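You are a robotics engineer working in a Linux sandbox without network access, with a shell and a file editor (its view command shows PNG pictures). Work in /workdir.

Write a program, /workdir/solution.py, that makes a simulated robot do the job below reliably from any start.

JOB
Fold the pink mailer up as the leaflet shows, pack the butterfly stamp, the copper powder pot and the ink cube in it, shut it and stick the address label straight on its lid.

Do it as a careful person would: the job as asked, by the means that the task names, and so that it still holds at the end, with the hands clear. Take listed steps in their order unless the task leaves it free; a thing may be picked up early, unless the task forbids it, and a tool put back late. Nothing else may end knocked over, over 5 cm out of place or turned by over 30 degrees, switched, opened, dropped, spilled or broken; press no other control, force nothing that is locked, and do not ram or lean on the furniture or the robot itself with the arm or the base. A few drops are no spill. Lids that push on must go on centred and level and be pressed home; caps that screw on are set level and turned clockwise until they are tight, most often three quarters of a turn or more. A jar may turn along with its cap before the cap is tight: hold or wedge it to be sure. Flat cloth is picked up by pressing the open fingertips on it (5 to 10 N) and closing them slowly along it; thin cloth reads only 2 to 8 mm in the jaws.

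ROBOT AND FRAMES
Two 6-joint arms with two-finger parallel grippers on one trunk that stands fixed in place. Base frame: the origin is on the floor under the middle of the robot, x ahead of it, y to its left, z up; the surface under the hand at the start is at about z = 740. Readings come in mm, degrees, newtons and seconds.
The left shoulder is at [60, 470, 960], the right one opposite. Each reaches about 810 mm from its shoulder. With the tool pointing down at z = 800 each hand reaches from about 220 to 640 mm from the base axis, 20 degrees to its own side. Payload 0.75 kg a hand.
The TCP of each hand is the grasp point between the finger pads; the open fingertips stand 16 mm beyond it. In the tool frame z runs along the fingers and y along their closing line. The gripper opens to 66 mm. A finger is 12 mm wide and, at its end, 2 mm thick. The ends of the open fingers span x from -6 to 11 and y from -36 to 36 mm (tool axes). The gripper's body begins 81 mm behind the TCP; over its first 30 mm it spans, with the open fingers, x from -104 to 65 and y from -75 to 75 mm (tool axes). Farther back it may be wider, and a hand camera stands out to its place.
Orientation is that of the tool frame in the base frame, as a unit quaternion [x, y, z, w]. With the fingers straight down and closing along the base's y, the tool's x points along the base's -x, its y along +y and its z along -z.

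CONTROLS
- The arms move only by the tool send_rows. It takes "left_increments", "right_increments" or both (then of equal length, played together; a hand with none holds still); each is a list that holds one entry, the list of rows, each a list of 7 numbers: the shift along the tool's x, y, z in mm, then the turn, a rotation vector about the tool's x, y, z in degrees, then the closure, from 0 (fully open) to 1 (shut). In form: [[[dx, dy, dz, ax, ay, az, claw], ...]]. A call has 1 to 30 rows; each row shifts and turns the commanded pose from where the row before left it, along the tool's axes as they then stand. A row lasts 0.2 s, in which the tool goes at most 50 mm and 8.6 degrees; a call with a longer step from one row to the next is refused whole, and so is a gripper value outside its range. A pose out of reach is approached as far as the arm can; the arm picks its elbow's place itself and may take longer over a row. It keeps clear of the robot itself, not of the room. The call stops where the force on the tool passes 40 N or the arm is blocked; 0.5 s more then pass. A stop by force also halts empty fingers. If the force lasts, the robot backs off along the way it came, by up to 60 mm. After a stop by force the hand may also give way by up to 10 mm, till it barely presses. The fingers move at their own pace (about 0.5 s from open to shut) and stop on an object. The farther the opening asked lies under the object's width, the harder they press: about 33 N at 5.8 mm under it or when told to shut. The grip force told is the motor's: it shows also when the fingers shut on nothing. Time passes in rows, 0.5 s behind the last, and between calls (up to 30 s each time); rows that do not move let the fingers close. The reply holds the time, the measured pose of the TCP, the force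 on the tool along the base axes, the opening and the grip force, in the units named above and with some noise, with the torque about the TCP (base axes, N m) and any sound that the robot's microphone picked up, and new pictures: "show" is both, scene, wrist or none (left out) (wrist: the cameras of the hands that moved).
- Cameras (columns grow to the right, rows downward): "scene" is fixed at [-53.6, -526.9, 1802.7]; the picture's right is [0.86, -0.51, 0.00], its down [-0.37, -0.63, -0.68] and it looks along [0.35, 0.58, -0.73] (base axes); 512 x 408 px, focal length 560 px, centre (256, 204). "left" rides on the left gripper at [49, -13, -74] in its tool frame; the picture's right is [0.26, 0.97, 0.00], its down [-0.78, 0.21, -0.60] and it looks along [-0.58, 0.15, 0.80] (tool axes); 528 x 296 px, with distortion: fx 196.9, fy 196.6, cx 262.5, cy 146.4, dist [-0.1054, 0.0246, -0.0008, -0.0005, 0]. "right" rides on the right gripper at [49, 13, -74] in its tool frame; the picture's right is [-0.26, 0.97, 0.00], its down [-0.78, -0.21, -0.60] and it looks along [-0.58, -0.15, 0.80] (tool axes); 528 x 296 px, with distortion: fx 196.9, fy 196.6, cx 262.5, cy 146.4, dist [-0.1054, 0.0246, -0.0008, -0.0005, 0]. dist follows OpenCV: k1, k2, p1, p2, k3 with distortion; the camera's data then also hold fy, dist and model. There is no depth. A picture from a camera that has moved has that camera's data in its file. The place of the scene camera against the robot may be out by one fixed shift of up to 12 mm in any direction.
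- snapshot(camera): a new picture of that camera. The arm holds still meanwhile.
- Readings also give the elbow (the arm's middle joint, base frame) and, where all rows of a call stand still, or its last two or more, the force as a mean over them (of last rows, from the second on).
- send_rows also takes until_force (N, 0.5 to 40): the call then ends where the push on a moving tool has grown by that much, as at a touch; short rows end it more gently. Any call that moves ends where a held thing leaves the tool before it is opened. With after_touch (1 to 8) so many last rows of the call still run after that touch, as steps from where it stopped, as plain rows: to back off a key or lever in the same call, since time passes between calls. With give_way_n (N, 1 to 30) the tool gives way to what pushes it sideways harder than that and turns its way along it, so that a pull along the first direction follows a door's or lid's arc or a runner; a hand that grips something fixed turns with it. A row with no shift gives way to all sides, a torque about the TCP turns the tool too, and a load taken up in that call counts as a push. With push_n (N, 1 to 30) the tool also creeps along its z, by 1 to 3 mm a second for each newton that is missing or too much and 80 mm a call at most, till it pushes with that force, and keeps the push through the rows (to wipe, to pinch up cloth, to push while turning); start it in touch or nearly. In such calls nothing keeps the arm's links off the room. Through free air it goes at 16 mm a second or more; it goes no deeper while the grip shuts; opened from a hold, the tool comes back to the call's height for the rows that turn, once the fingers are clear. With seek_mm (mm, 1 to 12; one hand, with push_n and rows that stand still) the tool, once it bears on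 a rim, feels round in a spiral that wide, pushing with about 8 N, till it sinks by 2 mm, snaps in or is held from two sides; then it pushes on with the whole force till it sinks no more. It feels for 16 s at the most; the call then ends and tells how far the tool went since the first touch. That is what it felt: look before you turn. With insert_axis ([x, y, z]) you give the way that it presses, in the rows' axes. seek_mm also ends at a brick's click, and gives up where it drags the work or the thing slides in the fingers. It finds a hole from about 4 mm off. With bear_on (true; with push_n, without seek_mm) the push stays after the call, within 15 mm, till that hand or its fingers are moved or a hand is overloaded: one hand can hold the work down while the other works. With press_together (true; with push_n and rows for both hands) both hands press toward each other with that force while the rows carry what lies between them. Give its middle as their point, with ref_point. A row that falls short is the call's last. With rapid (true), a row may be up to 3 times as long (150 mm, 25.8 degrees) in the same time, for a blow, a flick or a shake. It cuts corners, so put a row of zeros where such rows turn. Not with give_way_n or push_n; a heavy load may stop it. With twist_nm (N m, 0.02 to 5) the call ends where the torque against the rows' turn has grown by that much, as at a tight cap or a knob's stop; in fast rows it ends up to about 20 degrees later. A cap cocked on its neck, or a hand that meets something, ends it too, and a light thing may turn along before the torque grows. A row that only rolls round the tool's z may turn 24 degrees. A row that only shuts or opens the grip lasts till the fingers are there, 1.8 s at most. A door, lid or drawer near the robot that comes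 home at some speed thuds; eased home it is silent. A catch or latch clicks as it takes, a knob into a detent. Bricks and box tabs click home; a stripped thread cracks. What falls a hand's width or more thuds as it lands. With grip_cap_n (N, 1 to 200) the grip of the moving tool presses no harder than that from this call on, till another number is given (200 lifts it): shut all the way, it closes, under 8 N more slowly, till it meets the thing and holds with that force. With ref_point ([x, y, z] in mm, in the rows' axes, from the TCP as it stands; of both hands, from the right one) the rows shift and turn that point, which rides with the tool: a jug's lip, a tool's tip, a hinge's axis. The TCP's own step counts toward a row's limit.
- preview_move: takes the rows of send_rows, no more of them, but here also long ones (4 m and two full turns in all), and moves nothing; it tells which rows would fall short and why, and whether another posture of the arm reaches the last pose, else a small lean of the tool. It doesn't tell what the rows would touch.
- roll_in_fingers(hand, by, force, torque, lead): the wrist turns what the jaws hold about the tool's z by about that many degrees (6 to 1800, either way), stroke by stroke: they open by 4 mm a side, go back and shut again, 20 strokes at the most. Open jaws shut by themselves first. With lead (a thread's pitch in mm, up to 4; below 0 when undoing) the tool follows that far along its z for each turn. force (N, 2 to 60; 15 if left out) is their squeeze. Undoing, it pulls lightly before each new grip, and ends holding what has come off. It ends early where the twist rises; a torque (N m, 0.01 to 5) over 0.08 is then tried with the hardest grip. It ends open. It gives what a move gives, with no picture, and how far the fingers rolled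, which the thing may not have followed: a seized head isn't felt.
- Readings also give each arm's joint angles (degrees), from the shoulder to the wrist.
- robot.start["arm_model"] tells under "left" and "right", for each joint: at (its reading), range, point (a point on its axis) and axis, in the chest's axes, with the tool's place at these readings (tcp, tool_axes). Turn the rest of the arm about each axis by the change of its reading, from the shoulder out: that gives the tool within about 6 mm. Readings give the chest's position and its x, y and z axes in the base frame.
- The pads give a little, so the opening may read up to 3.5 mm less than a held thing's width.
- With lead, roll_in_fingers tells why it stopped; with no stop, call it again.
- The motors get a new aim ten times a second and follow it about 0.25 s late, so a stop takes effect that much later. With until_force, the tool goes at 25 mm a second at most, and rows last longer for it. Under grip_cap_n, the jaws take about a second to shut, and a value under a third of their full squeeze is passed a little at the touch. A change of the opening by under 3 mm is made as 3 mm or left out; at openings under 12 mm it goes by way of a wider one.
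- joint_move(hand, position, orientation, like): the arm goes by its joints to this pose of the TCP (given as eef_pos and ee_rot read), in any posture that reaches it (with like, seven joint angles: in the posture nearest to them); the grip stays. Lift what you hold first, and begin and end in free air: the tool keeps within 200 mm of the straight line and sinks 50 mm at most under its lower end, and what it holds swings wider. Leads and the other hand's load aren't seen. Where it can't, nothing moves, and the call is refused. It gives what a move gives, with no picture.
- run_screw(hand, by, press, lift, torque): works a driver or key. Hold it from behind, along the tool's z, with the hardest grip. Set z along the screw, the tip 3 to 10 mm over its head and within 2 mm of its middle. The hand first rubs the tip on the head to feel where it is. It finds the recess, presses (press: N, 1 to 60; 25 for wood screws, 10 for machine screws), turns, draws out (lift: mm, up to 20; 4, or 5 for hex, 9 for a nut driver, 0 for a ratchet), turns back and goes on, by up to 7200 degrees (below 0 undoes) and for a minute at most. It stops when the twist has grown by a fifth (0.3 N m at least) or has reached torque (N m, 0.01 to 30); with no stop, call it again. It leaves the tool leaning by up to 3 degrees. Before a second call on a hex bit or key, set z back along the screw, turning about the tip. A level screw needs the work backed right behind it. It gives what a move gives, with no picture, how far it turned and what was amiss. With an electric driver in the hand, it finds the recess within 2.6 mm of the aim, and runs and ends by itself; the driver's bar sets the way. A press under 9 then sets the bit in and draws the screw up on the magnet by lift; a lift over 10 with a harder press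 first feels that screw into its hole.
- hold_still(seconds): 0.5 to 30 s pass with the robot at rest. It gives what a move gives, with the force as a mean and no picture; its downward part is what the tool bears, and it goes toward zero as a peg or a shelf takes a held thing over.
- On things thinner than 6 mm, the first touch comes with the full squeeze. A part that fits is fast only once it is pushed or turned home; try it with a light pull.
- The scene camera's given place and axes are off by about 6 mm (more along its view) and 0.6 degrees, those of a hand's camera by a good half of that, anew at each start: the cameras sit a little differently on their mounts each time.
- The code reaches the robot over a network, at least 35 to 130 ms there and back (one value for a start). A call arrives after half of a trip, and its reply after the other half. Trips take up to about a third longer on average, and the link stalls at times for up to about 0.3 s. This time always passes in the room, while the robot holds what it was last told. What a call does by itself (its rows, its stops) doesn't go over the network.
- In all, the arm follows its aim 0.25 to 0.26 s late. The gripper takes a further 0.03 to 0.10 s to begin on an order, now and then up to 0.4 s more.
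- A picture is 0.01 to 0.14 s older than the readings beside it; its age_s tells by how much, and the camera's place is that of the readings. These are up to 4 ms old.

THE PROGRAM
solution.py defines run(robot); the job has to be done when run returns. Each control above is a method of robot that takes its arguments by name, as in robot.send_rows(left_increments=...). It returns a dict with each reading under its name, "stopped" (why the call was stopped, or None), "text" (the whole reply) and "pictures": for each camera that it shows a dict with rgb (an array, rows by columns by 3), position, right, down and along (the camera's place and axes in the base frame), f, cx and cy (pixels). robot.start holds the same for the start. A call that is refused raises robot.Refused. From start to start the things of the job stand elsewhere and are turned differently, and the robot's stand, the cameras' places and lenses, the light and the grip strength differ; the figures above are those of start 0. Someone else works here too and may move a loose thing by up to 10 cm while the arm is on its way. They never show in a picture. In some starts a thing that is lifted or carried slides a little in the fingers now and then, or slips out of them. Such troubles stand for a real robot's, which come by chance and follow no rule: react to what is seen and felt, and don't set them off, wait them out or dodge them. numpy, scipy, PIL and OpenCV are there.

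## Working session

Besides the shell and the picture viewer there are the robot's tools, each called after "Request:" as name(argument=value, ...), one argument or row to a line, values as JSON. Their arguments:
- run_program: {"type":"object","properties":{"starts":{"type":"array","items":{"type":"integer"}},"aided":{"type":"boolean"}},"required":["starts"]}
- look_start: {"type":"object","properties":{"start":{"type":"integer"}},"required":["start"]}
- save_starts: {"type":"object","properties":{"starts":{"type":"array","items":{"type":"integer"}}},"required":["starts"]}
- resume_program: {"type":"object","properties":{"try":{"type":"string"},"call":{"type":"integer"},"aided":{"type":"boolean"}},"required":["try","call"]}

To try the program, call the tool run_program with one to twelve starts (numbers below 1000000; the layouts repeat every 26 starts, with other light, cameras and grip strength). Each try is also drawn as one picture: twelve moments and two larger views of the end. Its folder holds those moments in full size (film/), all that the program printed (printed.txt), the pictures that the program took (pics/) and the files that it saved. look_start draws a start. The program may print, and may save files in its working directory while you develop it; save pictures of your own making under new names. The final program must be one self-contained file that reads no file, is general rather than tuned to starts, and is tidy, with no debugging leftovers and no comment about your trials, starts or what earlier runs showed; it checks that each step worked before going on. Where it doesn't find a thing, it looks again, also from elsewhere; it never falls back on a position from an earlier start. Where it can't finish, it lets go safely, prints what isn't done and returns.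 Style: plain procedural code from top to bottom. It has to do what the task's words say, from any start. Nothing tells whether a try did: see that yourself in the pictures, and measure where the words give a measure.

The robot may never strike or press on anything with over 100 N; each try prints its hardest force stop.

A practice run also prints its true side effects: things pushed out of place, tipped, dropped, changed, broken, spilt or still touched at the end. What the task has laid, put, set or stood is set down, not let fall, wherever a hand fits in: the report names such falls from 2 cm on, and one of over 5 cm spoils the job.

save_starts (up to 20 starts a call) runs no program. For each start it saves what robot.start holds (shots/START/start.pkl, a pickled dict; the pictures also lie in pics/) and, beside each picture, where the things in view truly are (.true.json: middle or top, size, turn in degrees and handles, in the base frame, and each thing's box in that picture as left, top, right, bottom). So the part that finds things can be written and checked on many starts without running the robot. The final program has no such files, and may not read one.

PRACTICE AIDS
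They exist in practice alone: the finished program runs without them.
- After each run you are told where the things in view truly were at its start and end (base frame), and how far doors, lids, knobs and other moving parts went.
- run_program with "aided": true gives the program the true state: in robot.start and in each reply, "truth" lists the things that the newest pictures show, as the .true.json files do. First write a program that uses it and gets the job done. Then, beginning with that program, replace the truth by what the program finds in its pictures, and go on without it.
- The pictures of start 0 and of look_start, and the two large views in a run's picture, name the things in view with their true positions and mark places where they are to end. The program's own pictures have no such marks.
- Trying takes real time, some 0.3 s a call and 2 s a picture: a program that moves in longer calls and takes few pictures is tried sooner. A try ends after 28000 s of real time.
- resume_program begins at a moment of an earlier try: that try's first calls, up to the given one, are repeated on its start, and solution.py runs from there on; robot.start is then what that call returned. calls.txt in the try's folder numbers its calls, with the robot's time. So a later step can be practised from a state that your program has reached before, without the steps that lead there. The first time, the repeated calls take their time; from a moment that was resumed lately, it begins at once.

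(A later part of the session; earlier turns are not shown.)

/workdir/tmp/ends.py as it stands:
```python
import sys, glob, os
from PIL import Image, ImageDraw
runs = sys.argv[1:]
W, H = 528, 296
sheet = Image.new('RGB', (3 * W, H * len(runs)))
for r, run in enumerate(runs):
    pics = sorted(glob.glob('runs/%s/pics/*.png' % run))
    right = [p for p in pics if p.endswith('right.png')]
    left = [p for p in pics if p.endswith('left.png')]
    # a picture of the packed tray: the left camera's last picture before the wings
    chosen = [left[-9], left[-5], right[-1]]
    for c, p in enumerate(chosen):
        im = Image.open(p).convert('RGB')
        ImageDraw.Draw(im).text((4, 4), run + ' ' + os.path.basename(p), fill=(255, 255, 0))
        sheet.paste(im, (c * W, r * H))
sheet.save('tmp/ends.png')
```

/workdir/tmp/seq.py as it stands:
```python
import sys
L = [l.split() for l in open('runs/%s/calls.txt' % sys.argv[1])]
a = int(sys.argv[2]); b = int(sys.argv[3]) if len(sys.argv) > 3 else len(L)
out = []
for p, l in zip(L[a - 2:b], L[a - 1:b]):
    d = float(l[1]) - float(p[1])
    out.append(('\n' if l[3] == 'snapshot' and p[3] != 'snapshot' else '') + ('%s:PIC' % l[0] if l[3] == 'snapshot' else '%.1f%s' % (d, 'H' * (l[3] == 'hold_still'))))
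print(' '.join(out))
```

Request:
run_program(
  starts=[1043,1044,1045,1046,1047,1048],
)

```text
start 1043: the program ran to its end; ended at 1502 s after 711 calls; force stops 0; side effects: none; picture: runs/105_start1043/film.png
truly, at the start (base frame, mm): pink mailer middle [334.0, 90.0, 741.0], turned -117.0 degrees; butterfly stamp middle [308.0, 331.0, 752.0], turned 8.0 degrees; pink mailer inside top [338.0, 88.0, 743.0], turned -117.0 degrees; copper powder pot middle [473.0, 387.0, 758.0], turned -101.0 degrees; ink cube middle [511.0, 316.0, 750.0], turned -158.0 degrees; address label middle [561.0, -263.0, 815.0], turned -81.0 degrees; pink mailer right outer wall middle [282.0, -12.0, 741.0], turned to -0.0 degrees (shut 90.0, open 0.0); pink mailer right wall top middle [268.0, -39.0, 741.0], turned to -0.0 degrees (shut 90.0, open 0.0); pink mailer right inner wall middle [255.0, -65.0, 741.0], turned to -0.0 degrees (shut 90.0, open 0.0); pink mailer right back ear middle [354.0, -40.0, 741.0], turned to 0.0 degrees (shut 90.0, open 0.0); pink mailer right front ear middle [217.0, 29.0, 741.0], turned to -0.0 degrees (shut 90.0, open 0.0); pink mailer back wall middle [404.0, 55.0, 741.0], turned to -0.0 degrees (shut 90.0, open 0.0); pink mailer front wall middle [265.0, 125.0, 741.0], turned to 0.0 degrees (shut 90.0, open 0.0); pink mailer right lid wing middle [429.0, -66.0, 741.0], turned to 0.0 degrees (shut 90.0, open 0.0); pink mailer lid middle [472.0, 20.0, 741.0], turned to -0.0 degrees (shut 90.0, open 0.0); pink mailer left outer wall middle [387.0, 193.0, 741.0], turned to -0.0 degrees (shut 90.0, open 0.0)
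truly, at the end (base frame, mm): address label middle [411.0, -29.0, 794.0], turned -90.0 degrees; pink mailer right wall top middle [407.0, -91.0, 795.0], turned to 88.5 degrees (shut 90.0, open 0.0); pink mailer right outer wall middle [407.0, -95.0, 768.0], turned to 89.5 degrees (shut 90.0, open 0.0); pink mailer left wall top middle [407.0, 79.0, 794.0], turned to 94.9 degrees (shut 90.0, open 0.0); pink mailer right inner wall middle [407.0, -88.0, 769.0], turned to 90.7 degrees (shut 90.0, open 0.0); label feeder middle [599.0, -257.0, 777.0], turned -81.0 degrees; pink mailer left outer wall middle [407.0, 82.0, 768.0], turned to 89.5 degrees (shut 90.0, open 0.0); pink mailer left lid wing middle [408.0, 67.0, 773.0], turned to 101.5 degrees (shut 90.0, open 0.0); pink mailer lid middle [408.0, -6.0, 792.0], turned to 91.5 degrees (shut 90.0, open 0.0); pink mailer front wall middle [356.0, -6.0, 768.0], turned to 89.3 degrees (shut 90.0, open 0.0)
truly, parts that move: pink mailer right outer wall turns from 90 (shut) to 0 (open) degrees: -0 at the start, -0 to 90.5 on the way, 89.5 at the end; pink mailer right wall top turns from 90 (shut) to 0 (open) degrees: -0 at the start, -0 to 98.9 on the way, 88.5 at the end; pink mailer right inner wall turns from 90 (shut) to 0 (open) degrees: -0 at the start, -0 to 110 on the way, 90.7 at the end; pink mailer right back ear turns from 90 (shut) to 0 (open) degrees: 0 at the start, 0 to 172 on the way, 89.4 at the end; pink mailer right front ear turns from 90 (shut) to 0 (open) degrees: -0 at the start, -64.1 to 164.2 on the way, 89.4 at the end; pink mailer back wall turns from 90 (shut) to 0 (open) degrees: -0 at the start, -0 to 92.8 on the way, 91.2 at the end; pink mailer front wall turns from 90 (shut) to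 0 (open) degrees: 0 at the start, 0 to 157.4 on the way, 89.3 at the end; pink mailer right lid wing turns from 90 (shut) to 0 (open) degrees: 0 at the start, -0.9 to 172 on the way, 94.3 at the end
Trouble while trying to pack the butterfly stamp: stopped in row 6 (left hand): the held thing left the tool; the commanded pose is now the measured one

start 1044: the program ran to its end; ended at 1403 s after 662 calls; force stops 0; side effects: none; picture: runs/105_start1044/film.png
truly, at the start (base frame, mm): pink mailer middle [389.0, 39.0, 741.0], turned -69.0 degrees; butterfly stamp middle [601.0, 392.0, 752.0], turned 26.0 degrees; pink mailer inside top [393.0, 40.0, 743.0], turned -69.0 degrees; copper powder pot middle [349.0, 332.0, 758.0], turned -75.0 degrees; ink cube middle [505.0, 496.0, 750.0], turned 10.0 degrees; address label middle [425.0, -275.0, 815.0], turned -61.0 degrees; pink mailer front wall middle [317.0, 11.0, 741.0], turned to 0.0 degrees (shut 90.0, open 0.0); pink mailer left front ear middle [280.0, 111.0, 741.0], turned to -0.0 degrees (shut 90.0, open 0.0); pink mailer right front ear middle [356.0, -89.0, 741.0], turned to -0.0 degrees (shut 90.0, open 0.0); pink mailer left outer wall middle [348.0, 146.0, 741.0], turned to -0.0 degrees (shut 90.0, open 0.0); pink mailer right outer wall middle [430.0, -69.0, 741.0], turned to -0.0 degrees (shut 90.0, open 0.0); pink mailer left wall top middle [338.0, 174.0, 741.0], turned to -0.0 degrees (shut 90.0, open 0.0); pink mailer right wall top middle [441.0, -97.0, 741.0], turned to -0.0 degrees (shut 90.0, open 0.0); pink mailer back wall middle [462.0, 66.0, 741.0], turned to -0.0 degrees (shut 90.0, open 0.0); pink mailer left inner wall middle [327.0, 201.0, 741.0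], turned to -0.0 degrees (shut 90.0, open 0.0); pink mailer right inner wall middle [451.0, -124.0, 741.0], turned to -0.0 degrees (shut 90.0, open 0.0)
truly, at the end (base frame, mm): address label middle [395.0, -8.0, 794.0], turned -89.0 degrees; label feeder middle [458.0, -257.0, 777.0], turned -61.0 degrees; pink mailer left wall top middle [389.0, 98.0, 794.0], turned to 94.2 degrees (shut 90.0, open 0.0); pink mailer left outer wall middle [389.0, 102.0, 768.0], turned to 89.5 degrees (shut 90.0, open 0.0); pink mailer right wall top middle [394.0, -72.0, 795.0], turned to 83.0 degrees (shut 90.0, open 0.0); pink mailer left lid wing middle [390.0, 89.0, 773.0], turned to 93.7 degrees (shut 90.0, open 0.0); pink mailer right outer wall middle [394.0, -75.0, 768.0], turned to 89.5 degrees (shut 90.0, open 0.0); pink mailer right inner wall middle [394.0, -68.0, 770.0], turned to 96.1 degrees (shut 90.0, open 0.0); pink mailer lid middle [392.0, 13.0, 792.0], turned to 91.5 degrees (shut 90.0, open 0.0); pink mailer front wall middle [339.0, 12.0, 768.0], turned to 89.3 degrees (shut 90.0, open 0.0)
truly, parts that move: pink mailer front wall turns from 90 (shut) to 0 (open) degrees: 0 at the start, 0 to 159.2 on the way, 89.3 at the end; pink mailer left front ear turns from 90 (shut) to 0 (open) degrees: -0 at the start, -71.7 to 160.8 on the way, 89.4 at the end; pink mailer right front ear turns from 90 (shut) to 0 (open) degrees: -0 at the start, -71.7 to 172 on the way, 89.4 at the end; pink mailer left outer wall turns from 90 (shut) to 0 (open) degrees: -0 at the start, -0 to 90.5 on the way, 89.5 at the end; pink mailer right outer wall turns from 90 (shut) to 0 (open) degrees: -0 at the start, -0 to 90.5 on the way, 89.5 at the end; pink mailer left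 wall top turns from 90 (shut) to 0 (open) degrees: -0 at the start, -0 to 99.4 on the way, 94.2 at the end; pink mailer right wall top turns from 90 (shut) to 0 (open) degrees: -0 at the start, -0 to 99.2 on the way, 83 at the end; pink mailer back wall turns from 90 (shut) to 0 (open) degrees: -0 at the start, -0 to 91.3 on the way, 91.2 at the end

start 1045: the program ran to its end; ended at 1386 s after 671 calls; force stops 0; side effects: none; picture: runs/105_start1045/film.png
truly, at the start (base frame, mm): pink mailer middle [389.0, 16.0, 741.0], turned -90.0 degrees; butterfly stamp middle [602.0, 314.0, 752.0], turned -46.0 degrees; pink mailer inside top [393.0, 16.0, 743.0], turned -90.0 degrees; copper powder pot middle [434.0, 269.0, 758.0], turned 44.0 degrees; ink cube middle [339.0, 267.0, 750.0], turned 86.0 degrees; address label middle [443.0, -284.0, 815.0], turned -119.0 degrees; pink mailer right front ear middle [313.0, -91.0, 741.0], turned to -0.0 degrees (shut 90.0, open 0.0); pink mailer right outer wall middle [390.0, -99.0, 741.0], turned to -0.0 degrees (shut 90.0, open 0.0); pink mailer right wall top middle [390.0, -128.0, 741.0], turned to -0.0 degrees (shut 90.0, open 0.0); pink mailer right inner wall middle [390.0, -157.0, 741.0], turned to 0.0 degrees (shut 90.0, open 0.0); pink mailer front wall middle [311.0, 16.0, 741.0], turned to 0.0 degrees (shut 90.0, open 0.0); pink mailer right back ear middle [466.0, -90.0, 741.0], turned to 0.0 degrees (shut 90.0, open 0.0); pink mailer back wall middle [467.0, 17.0, 741.0], turned to -0.0 degrees (shut 90.0, open 0.0); pink mailer left inner wall middle [388.0, 190.0, 741.0], turned to 0.0 degrees (shut 90.0, open 0.0); pink mailer right lid wing middle [545.0, -79.0, 741.0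], turned to 0.0 degrees (shut 90.0, open 0.0); pink mailer left wall top middle [388.0, 161.0, 741.0], turned to -0.0 degrees (shut 90.0, open 0.0)
truly, at the end (base frame, mm): address label middle [402.0, -14.0, 794.0], turned -88.0 degrees; label feeder middle [477.0, -303.0, 777.0], turned -119.0 degrees; pink mailer left wall top middle [405.0, 93.0, 794.0], turned to 94.8 degrees (shut 90.0, open 0.0); pink mailer left outer wall middle [405.0, 96.0, 768.0], turned to 89.5 degrees (shut 90.0, open 0.0); pink mailer right wall top middle [407.0, -78.0, 794.0], turned to 93.2 degrees (shut 90.0, open 0.0); pink mailer left inner wall middle [405.0, 89.0, 768.0], turned to 84.4 degrees (shut 90.0, open 0.0); pink mailer left lid wing middle [406.0, 84.0, 773.0], turned to 92.7 degrees (shut 90.0, open 0.0); pink mailer right outer wall middle [407.0, -81.0, 768.0], turned to 89.5 degrees (shut 90.0, open 0.0); pink mailer right inner wall middle [407.0, -74.0, 768.0], turned to 86.1 degrees (shut 90.0, open 0.0); pink mailer lid middle [407.0, 8.0, 792.0], turned to 91.5 degrees (shut 90.0, open 0.0); pink mailer front wall middle [354.0, 7.0, 768.0], turned to 89.3 degrees (shut 90.0, open 0.0); pink mailer tuck flap middle [357.0, 7.0, 767.0], turned to 88.0 degrees (shut 90.0, open 0.0)
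truly, parts that move: pink mailer right front ear turns from 90 (shut) to 0 (open) degrees: -0 at the start, -72.2 to 169.8 on the way, 89.4 at the end; pink mailer right outer wall turns from 90 (shut) to 0 (open) degrees: -0 at the start, -0 to 90.5 on the way, 89.5 at the end; pink mailer right wall top turns from 90 (shut) to 0 (open) degrees: -0 at the start, -0 to 99.5 on the way, 93.2 at the end; pink mailer right inner wall turns from 90 (shut) to 0 (open) degrees: 0 at the start, 0 to 105.3 on the way, 86.1 at the end; pink mailer front wall turns from 90 (shut) to 0 (open) degrees: 0 at the start, 0 to 159.4 on the way, 89.3 at the end; pink mailer right back ear turns from 90 (shut) to 0 (open) degrees: 0 at the start, 0 to 172 on the way, 89.4 at the end; pink mailer back wall turns from 90 (shut) to 0 (open) degrees: -0 at the start, -0 to 91.3 on the way, 91.2 at the end; pink mailer left inner wall turns from 90 (shut) to 0 (open) degrees: 0 at the start, -0.1 to 106 on the way, 84.4 at the end

start 1046: the program ran to its end; ended at 1404 s after 669 calls; force stops 0; side effects: none; picture: runs/105_start1046/film.png
truly, at the start (base frame, mm): pink mailer middle [362.0, -18.0, 741.0], turned -76.0 degrees; butterfly stamp middle [448.0, 296.0, 752.0], turned -160.0 degrees; pink mailer inside top [366.0, -17.0, 743.0], turned -76.0 degrees; copper powder pot middle [429.0, 412.0, 758.0], turned -177.0 degrees; ink cube middle [312.0, 316.0, 750.0], turned -143.0 degrees; address label middle [393.0, -330.0, 815.0], turned -79.0 degrees; pink mailer front wall middle [287.0, -37.0, 741.0], turned to 0.0 degrees (shut 90.0, open 0.0); pink mailer left inner wall middle [319.0, 150.0, 741.0], turned to -0.0 degrees (shut 90.0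, open 0.0); pink mailer right front ear middle [314.0, -141.0, 741.0], turned to -0.0 degrees (shut 90.0, open 0.0); pink mailer left back ear middle [410.0, 105.0, 741.0], turned to 0.0 degrees (shut 90.0, open 0.0); pink mailer left wall top middle [326.0, 122.0, 741.0], turned to -0.0 degrees (shut 90.0, open 0.0); pink mailer left lid wing middle [489.0, 113.0, 741.0], turned to 0.0 degrees (shut 90.0, open 0.0); pink mailer right outer wall middle [391.0, -130.0, 741.0], turned to -0.0 degrees (shut 90.0, open 0.0); pink mailer left outer wall middle [334.0, 93.0, 741.0], turned to -0.0 degrees (shut 90.0, open 0.0); pink mailer left front ear middle [261.0, 67.0, 741.0], turned to -0.0 degrees (shut 90.0, open 0.0); pink mailer right wall top middle [398.0, -159.0, 741.0], turned to -0.0 degrees (shut 90.0, open 0.0)
truly, at the end (base frame, mm): address label middle [411.0, -18.0, 794.0], turned -88.0 degrees; label feeder middle [432.0, -323.0, 777.0], turned -79.0 degrees; pink mailer left wall top middle [405.0, 89.0, 794.0], turned to 94.8 degrees (shut 90.0, open 0.0); pink mailer right wall top middle [407.0, -82.0, 795.0], turned to 82.7 degrees (shut 90.0, open 0.0); pink mailer left outer wall middle [405.0, 92.0, 768.0], turned to 89.5 degrees (shut 90.0, open 0.0); pink mailer left lid wing middle [406.0, 80.0, 773.0], turned to 93.1 degrees (shut 90.0, open 0.0); pink mailer right outer wall middle [407.0, -85.0, 768.0], turned to 89.5 degrees (shut 90.0, open 0.0); pink mailer right inner wall middle [407.0, -78.0, 770.0], turned to 96.5 degrees (shut 90.0, open 0.0); pink mailer lid middle [406.0, 4.0, 792.0], turned to 91.5 degrees (shut 90.0, open 0.0); pink mailer front wall middle [354.0, 3.0, 768.0], turned to 89.3 degrees (shut 90.0, open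 0.0)
truly, parts that move: pink mailer front wall turns from 90 (shut) to 0 (open) degrees: 0 at the start, 0 to 155.2 on the way, 89.3 at the end; pink mailer left inner wall turns from 90 (shut) to 0 (open) degrees: -0 at the start, -0 to 105.3 on the way, 84.4 at the end; pink mailer right front ear turns from 90 (shut) to 0 (open) degrees: -0 at the start, -56.6 to 164.6 on the way, 89.4 at the end; pink mailer left back ear turns from 90 (shut) to 0 (open) degrees: 0 at the start, 0 to 172 on the way, 89.4 at the end; pink mailer left wall top turns from 90 (shut) to 0 (open) degrees: -0 at the start, -0 to 99.5 on the way, 94.8 at the end; pink mailer left lid wing turns from 90 (shut) to 0 (open) degrees: 0 at the start, 0 to 172 on the way, 93.1 at the end; pink mailer right outer wall turns from 90 (shut) to 0 (open) degrees: -0 at the start, -0 to 90.5 on the way, 89.5 at the end; pink mailer left outer wall turns from 90 (shut) to 0 (open) degrees: -0 at the start, -0 to 90.5 on the way, 89.5 at the end
Trouble while trying to pack the butterfly stamp: stopped in row 6 (left hand): the held thing left the tool; the commanded pose is now the measured one

start 1047: the program ran to its end; ended at 1548 s after 692 calls; force stops 0; side effects: none; picture: runs/105_start1047/film.png
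truly, at the start (base frame, mm): pink mailer middle [360.0, 17.0, 741.0], turned 120.0 degrees; butterfly stamp middle [434.0, 386.0, 752.0], turned -65.0 degrees; pink mailer inside top [356.0, 15.0, 743.0], turned 120.0 degrees; copper powder pot middle [304.0, 289.0, 758.0], turned 84.0 degrees; ink cube middle [406.0, 283.0, 750.0], turned 16.0 degrees; address label middle [497.0, -285.0, 815.0], turned -89.0 degrees; pink mailer right front ear middle [373.0, 148.0, 741.0], turned to -0.0 degrees (shut 90.0, open 0.0); pink mailer back wall middle [292.0, -22.0, 741.0], turned to -0.0 degrees (shut 90.0, open 0.0); pink mailer lid middle [225.0, -60.0, 741.0], turned to -0.0 degrees (shut 90.0, open 0.0); pink mailer right inner wall middle [274.0, 168.0, 741.0], turned to 0.0 degrees (shut 90.0, open 0.0); pink mailer left back ear middle [346.0, -115.0, 741.0], turned to 0.0 degrees (shut 90.0, open 0.0); pink mailer left lid wing middle [272.0, -144.0, 741.0], turned to 0.0 degrees (shut 90.0, open 0.0); pink mailer right wall top middle [288.0, 143.0, 741.0], turned to 0.0 degrees (shut 90.0, open 0.0); pink mailer right outer wall middle [303.0, 117.0, 741.0], turned to -0.0 degrees (shut 90.0, open 0.0); pink mailer right back ear middle [240.0, 72.0, 741.0], turned to 0.0 degrees (shut 90.0, open 0.0); pink mailer left outer wall middle [416.0, -83.0, 741.0], turned to -0.0 degrees (shut 90.0, open 0.0)
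truly, at the end (base frame, mm): address label middle [414.0, -12.0, 794.0], turned -90.0 degrees; label feeder middle [535.0, -285.0, 777.0], turned -89.0 degrees; pink mailer left wall top middle [412.0, 94.0, 794.0], turned to 94.8 degrees (shut 90.0, open 0.0); pink mailer left outer wall middle [412.0, 98.0, 768.0], turned to 89.5 degrees (shut 90.0, open 0.0); pink mailer right wall top middle [412.0, -76.0, 794.0], turned to 93.1 degrees (shut 90.0, open 0.0); pink mailer left lid wing middle [413.0, 85.0, 773.0], turned to 93.2 degrees (shut 90.0, open 0.0); pink mailer right outer wall middle [412.0, -79.0, 768.0], turned to 89.5 degrees (shut 90.0, open 0.0); pink mailer right inner wall middle [412.0, -72.0, 768.0], turned to 86.1 degrees (shut 90.0, open 0.0); pink mailer lid middle [413.0, 9.0, 792.0], turned to 91.5 degrees (shut 90.0, open 0.0); pink mailer front wall middle [360.0, 9.0, 768.0], turned to 89.3 degrees (shut 90.0, open 0.0)
truly, parts that move: pink mailer right front ear turns from 90 (shut) to 0 (open) degrees: -0 at the start, -46.9 to 170.6 on the way, 89.4 at the end; pink mailer back wall turns from 90 (shut) to 0 (open) degrees: -0 at the start, -0 to 91.3 on the way, 91.2 at the end; pink mailer lid turns from 90 (shut) to 0 (open) degrees: -0 at the start, -0.6 to 91.5 on the way, 91.5 at the end; pink mailer right inner wall turns from 90 (shut) to 0 (open) degrees: 0 at the start, 0 to 110.7 on the way, 86.1 at the end; pink mailer left back ear turns from 90 (shut) to 0 (open) degrees: 0 at the start, 0 to 172 on the way, 89.4 at the end; pink mailer left lid wing turns from 90 (shut) to 0 (open) degrees: 0 at the start, 0 to 172 on the way, 93.2 at the end; pink mailer right wall top turns from 90 (shut) to 0 (open) degrees: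 0 at the start, 0 to 99 on the way, 93.1 at the end; pink mailer right outer wall turns from 90 (shut) to 0 (open) degrees: -0 at the start, -0 to 90.5 on the way, 89.5 at the end

start 1048: the program ran to its end; ended at 1348 s after 644 calls; force stops 1, the hardest at 40 N; side effects: none; picture: runs/105_start1048/film.png
truly, at the start (base frame, mm): pink mailer middle [292.0, -75.0, 741.0], turned -89.0 degrees; butterfly stamp middle [440.0, 152.0, 752.0], turned -25.0 degrees; pink mailer inside top [296.0, -75.0, 743.0], turned -89.0 degrees; copper powder pot middle [488.0, 248.0, 758.0], turned 5.0 degrees; ink cube middle [299.0, 207.0, 750.0], turned -150.0 degrees; address label middle [441.0, -305.0, 815.0], turned -112.0 degrees; pink mailer left inner wall middle [289.0, 99.0, 741.0], turned to 0.0 degrees (shut 90.0, open 0.0); pink mailer back wall middle [371.0, -74.0, 741.0], turned to -0.0 degrees (shut 90.0, open 0.0); pink mailer left back ear middle [367.0, 34.0, 741.0], turned to 0.0 degrees (shut 90.0, open 0.0); pink mailer left wall top middle [290.0, 70.0, 741.0], turned to -0.0 degrees (shut 90.0, open 0.0); pink mailer right back ear middle [371.0, -181.0, 741.0], turned to 0.0 degrees (shut 90.0, open 0.0); pink mailer right outer wall middle [294.0, -190.0, 741.0], turned to -0.0 degrees (shut 90.0, open 0.0); pink mailer left lid wing middle [446.0, 24.0, 741.0], turned to 0.0 degrees (shut 90.0, open 0.0); pink mailer left outer wall middle [290.0, 40.0, 741.0], turned to -0.0 degrees (shut 90.0, open 0.0); pink mailer lid middle [447.0, -72.0, 741.0], turned to -0.0 degrees (shut 90.0, open 0.0); pink mailer right wall top middle [295.0, -220.0, 741.0], turned to -0.0 degrees (shut 90.0, open 0.0)
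truly, at the end (base frame, mm): address label middle [401.0, -16.0, 794.0], turned -93.0 degrees; label feeder middle [476.0, -319.0, 777.0], turned -112.0 degrees; pink mailer left wall top middle [408.0, 93.0, 794.0], turned to 94.8 degrees (shut 90.0, open 0.0); pink mailer left outer wall middle [408.0, 96.0, 768.0], turned to 89.5 degrees (shut 90.0, open 0.0); pink mailer right wall top middle [400.0, -78.0, 794.0], turned to 90.7 degrees (shut 90.0, open 0.0); pink mailer left inner wall middle [408.0, 89.0, 768.0], turned to 84.5 degrees (shut 90.0, open 0.0); pink mailer left lid wing middle [409.0, 83.0, 773.0], turned to 92.8 degrees (shut 90.0, open 0.0); pink mailer right inner wall middle [400.0, -74.0, 769.0], turned to 88.6 degrees (shut 90.0, open 0.0); pink mailer front wall middle [352.0, 10.0, 768.0], turned to 89.3 degrees (shut 90.0, open 0.0); pink mailer lid middle [405.0, 7.0, 792.0], turned to 91.5 degrees (shut 90.0, open 0.0)
truly, parts that move: pink mailer left inner wall turns from 90 (shut) to 0 (open) degrees: 0 at the start, -0.1 to 105.4 on the way, 84.5 at the end; pink mailer back wall turns from 90 (shut) to 0 (open) degrees: -0 at the start, -0 to 91.4 on the way, 91.2 at the end; pink mailer left back ear turns from 90 (shut) to 0 (open) degrees: 0 at the start, 0 to 172 on the way, 89.4 at the end; pink mailer left wall top turns from 90 (shut) to 0 (open) degrees: -0 at the start, -0.1 to 98.9 on the way, 94.8 at the end; pink mailer right back ear turns from 90 (shut) to 0 (open) degrees: 0 at the start, 0 to 172 on the way, 89.4 at the end; pink mailer right outer wall turns from 90 (shut) to 0 (open) degrees: -0 at the start, -0 to 90.5 on the way, 89.5 at the end; pink mailer left lid wing turns from 90 (shut) to 0 (open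) degrees: 0 at the start, 0 to 172 on the way, 92.8 at the end; pink mailer left outer wall turns from 90 (shut) to 0 (open) degrees: -0 at the start, -0 to 90.5 on the way, 89.5 at the end
```

```bash
cd /workdir && python3 tmp/ends.py 105_start1043 105_start1044 105_start1045 105_start1046 105_start1047 105_start1048; python3 tmp/seq.py 105_start1043 400; echo; python3 tmp/seq.py 105_start1046 380 470
```

```text
1.1 1.0 2.2 5.3 
404:PIC 405:PIC 4.5 1.0 0.9 2.0 0.9 1.2 1.6 6.1 2.3 2.2 
416:PIC 2.2 3.6 2.5 1.0 1.8 1.5 5.6 1.4 3.7 2.1 2.4 5.1 3.8 
430:PIC 431:PIC 4.2 2.3 1.0 4.8 2.5 3.0 2.4 0.9 1.0 1.5 1.6 2.4 1.1 2.4 1.0 0.9 2.0 1.6 3.5 1.2 3.9 
453:PIC 5.4 1.6 1.2 2.3 1.8 1.0 4.3 
461:PIC 462:PIC 5.6 1.2 0.9 4.3 1.2 0.9 
469:PIC 1.3 1.9 1.0 1.0 1.1 2.2 0.9 1.2 2.0 2.1 2.6 
481:PIC 482:PIC 483:PIC 484:PIC 5.7 1.2 4.2 1.2 1.0 
490:PIC 1.3 2.0 1.0 0.9 1.7 2.1 4.0 0.9 
499:PIC 5.4 2.0 1.0 0.9 1.6 1.2 1.1 1.5 1.1 1.4 1.1 2.4 1.2 
513:PIC 4.2 
515:PIC 4.9 
517:PIC 518:PIC 6.5 1.2 1.0 2.8 1.2 0.9 
525:PIC 1.2 1.9 1.7 2.1 2.7 1.0 0.9 
533:PIC 5.1 2.0 0.9 1.8 1.2 1.1 1.2 1.2 1.5 1.2 2.4 2.1 
546:PIC 3.4 
548:PIC 5.9 
550:PIC 551:PIC 5.7 1.1 2.7 1.1 
556:PIC 1.3 2.0 1.2 2.0 2.6 0.9 1.0 0.9 
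565:PIC 4.4 2.0 1.0 0.9 1.8 1.2 1.1 1.2 1.1 1.4 1.2 2.3 1.2 
579:PIC 3.6 
581:PIC 5.1 
583:PIC 584:PIC 2.2 5.5 2.6 2.7 1.9 1.4 1.6 0.9 1.0 5.5 2.7 2.4 0.9 5.0 1.6 3.4 2.4 5.6 2.5 
604:PIC 1.7 5.4 2.0 0.9 1.0 2.5 1.4 1.4 1.3 1.4 1.3 1.4 1.4 2.9 1.7 1.2 2.9 5.6 1.4 5.1 
625:PIC 626:PIC 627:PIC 628:PIC 4.8 1.0 2.2 0.9 1.2 1.1 1.6 1.0 0.9 5.6 1.8 2.3 5.5 5.8 2.9 2.4 1.6 1.1 2.4 5.7 1.3 3.4 
651:PIC 652:PIC 4.8 2.4 3.3 
656:PIC 4.3 1.0 3.1 5.2 3.9 1.2 5.5 1.2 3.8 2.7 3.6 4.0 3.5 2.6 
671:PIC 672:PIC 673:PIC 674:PIC 3.7 2.0 
677:PIC 2.4 1.2 0.9 2.2 2.2 1.1 5.6 1.6 
686:PIC 3.1 1.2 1.2 5.3 4.0 2.0 2.1 4.2 1.2 3.7 2.8 3.8 4.9 4.6 3.8 4.9 4.6 3.9 5.0 3.7 4.2 3.4 
709:PIC 1.6 3.9

2.4 1.0 1.0 1.7 1.6 2.4 1.2 2.4 1.0 1.0 2.1 1.5 3.6 1.2 4.0 
395:PIC 5.7 1.2 1.2 2.2 1.8 1.0 4.4 
403:PIC 404:PIC 5.6 1.2 1.0 2.2 1.2 1.2 1.1 
412:PIC 1.3 1.0 2.0 1.0 2.0 2.0 2.8 1.0 1.2 2.0 4.6 
424:PIC 425:PIC 426:PIC 427:PIC 5.5 1.2 1.0 2.3 1.1 
433:PIC 1.4 2.0 1.2 1.0 
438:PIC 1.3 2.0 1.0 1.8 2.0 1.8 1.0 
446:PIC 5.5 1.9 1.0 1.0 1.6 1.2 1.2 1.2 1.1 1.9 1.1 2.4 1.2 
460:PIC 4.2 
462:PIC 4.9 
464:PIC 465:PIC 6.7 1.0 1.2 2.6 1.2
```

View /workdir/tmp/ends.png

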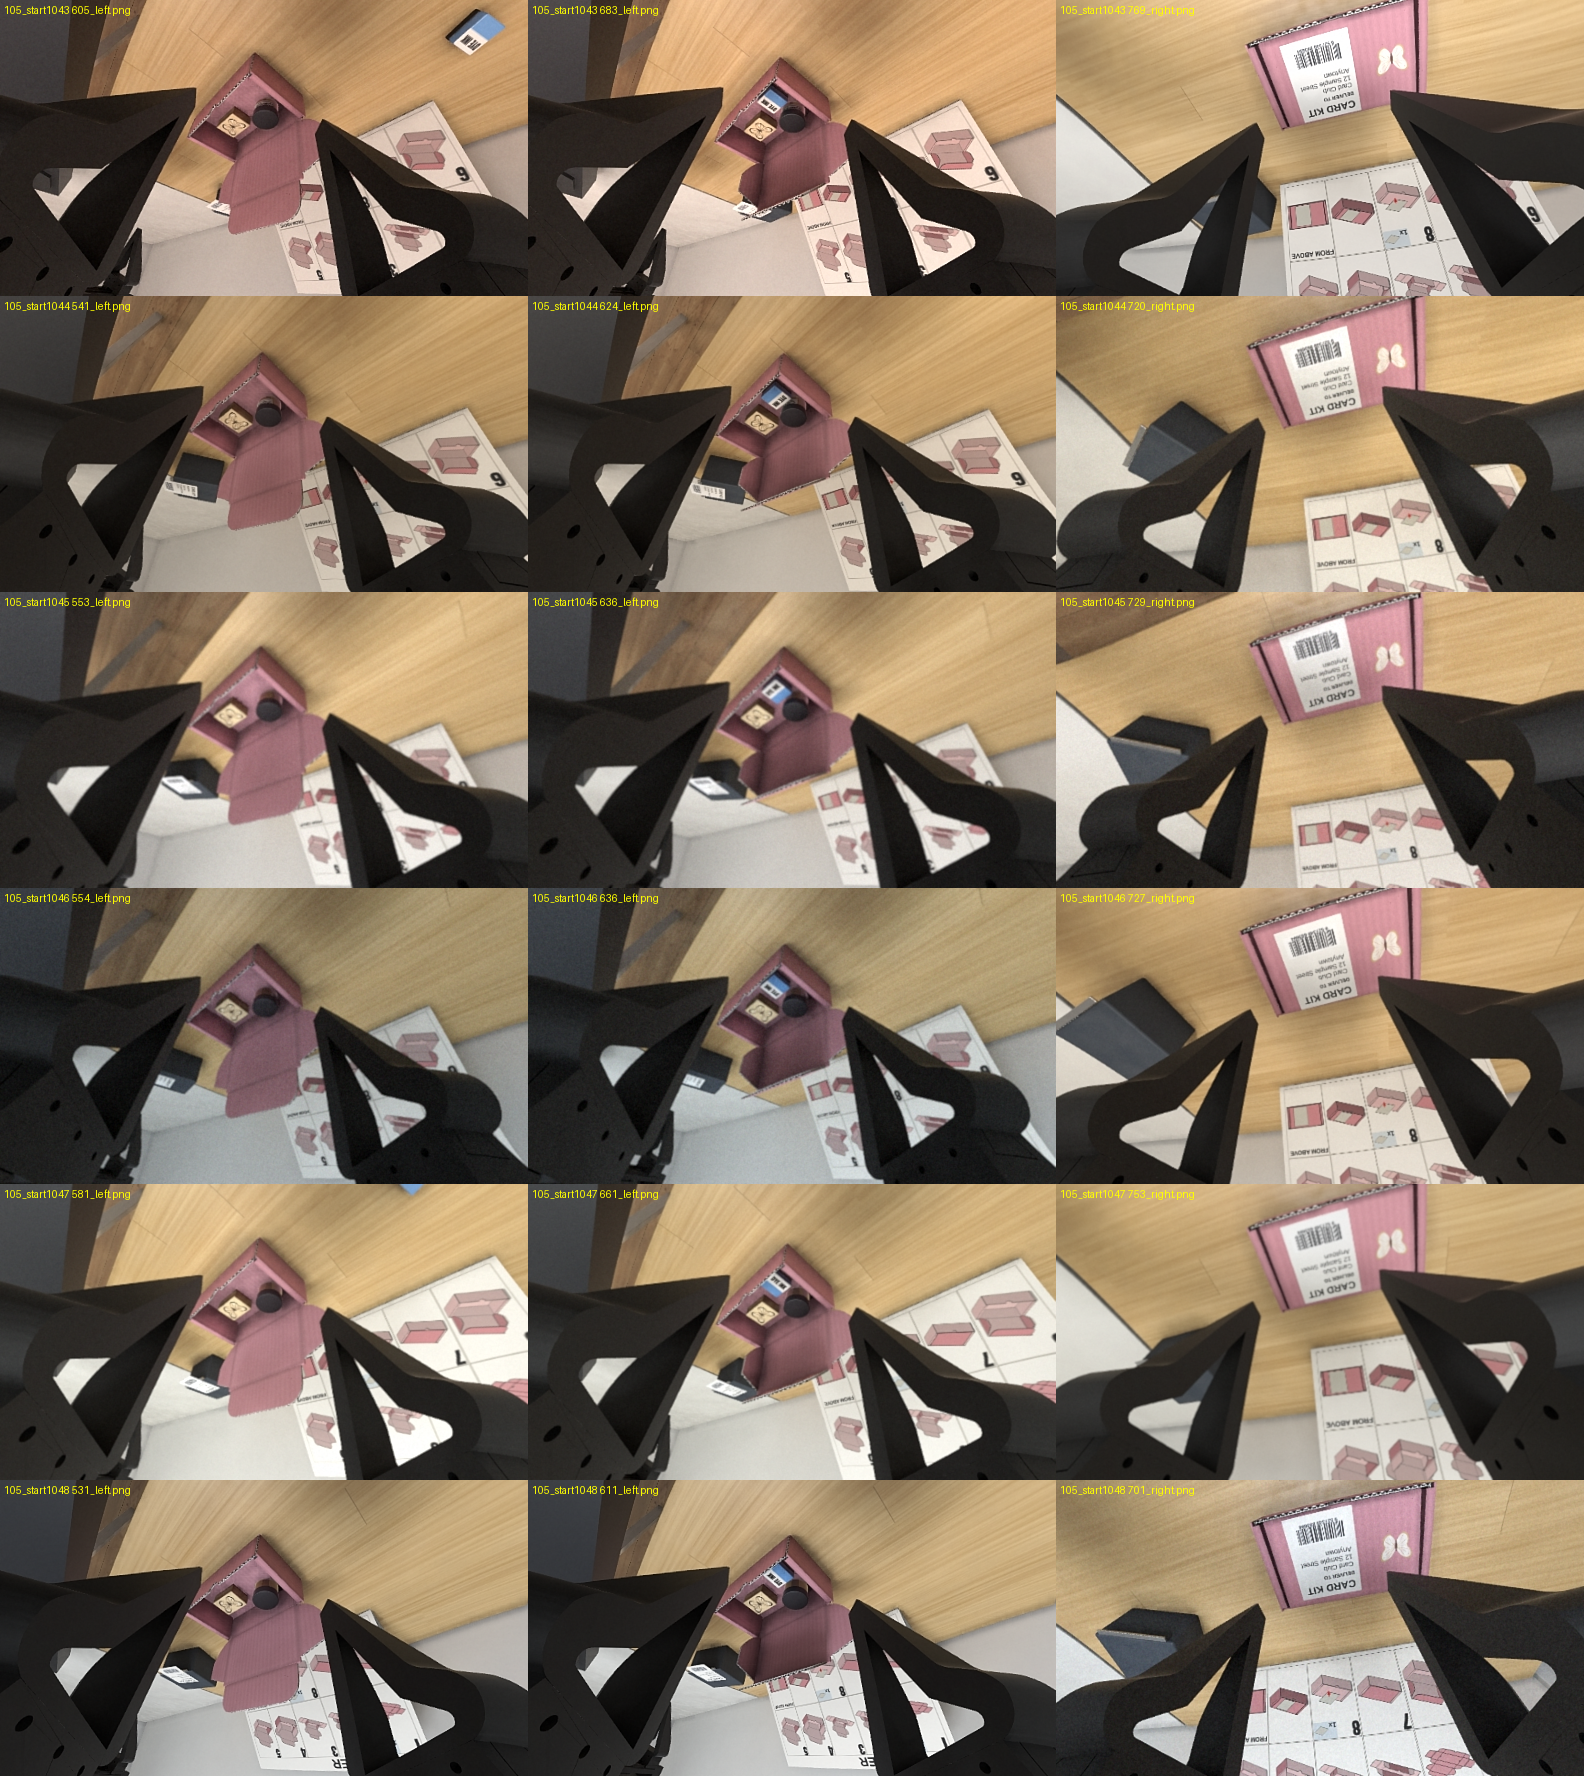

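```bash
cd /workdir && ls runs/105_start1043/pics/*.png | tail -16 | xargs -n1 basename | tr '\n' ' '; echo; ls runs/105_start1044/pics/*.png | tail -16 | xargs -n1 basename | tr '\n' ' '; grep -h "wing" runs/0[6-9]*/notes.txt 2>/dev/null | grep -o "Lwing=[0-9]*" | sort | uniq -c | sort -k2 | awk '{printf "%s:%s ", $2, $1}'
```

```text
640_right.png 661_right.png 683_left.png 684_right.png 685_left.png 686_right.png 709_left.png 710_right.png 715_right.png 730_left.png 731_right.png 732_left.png 733_right.png 736_right.png 745_right.png 769_right.png 
Lwing=101:23 Lwing=102:1 Lwing=103:211 Lwing=104:97 Lwing=105:1 Lwing=172:306 Lwing=2:1 Lwing=6:1 Lwing=72:5 Lwing=93:11 Lwing=94:13 
```

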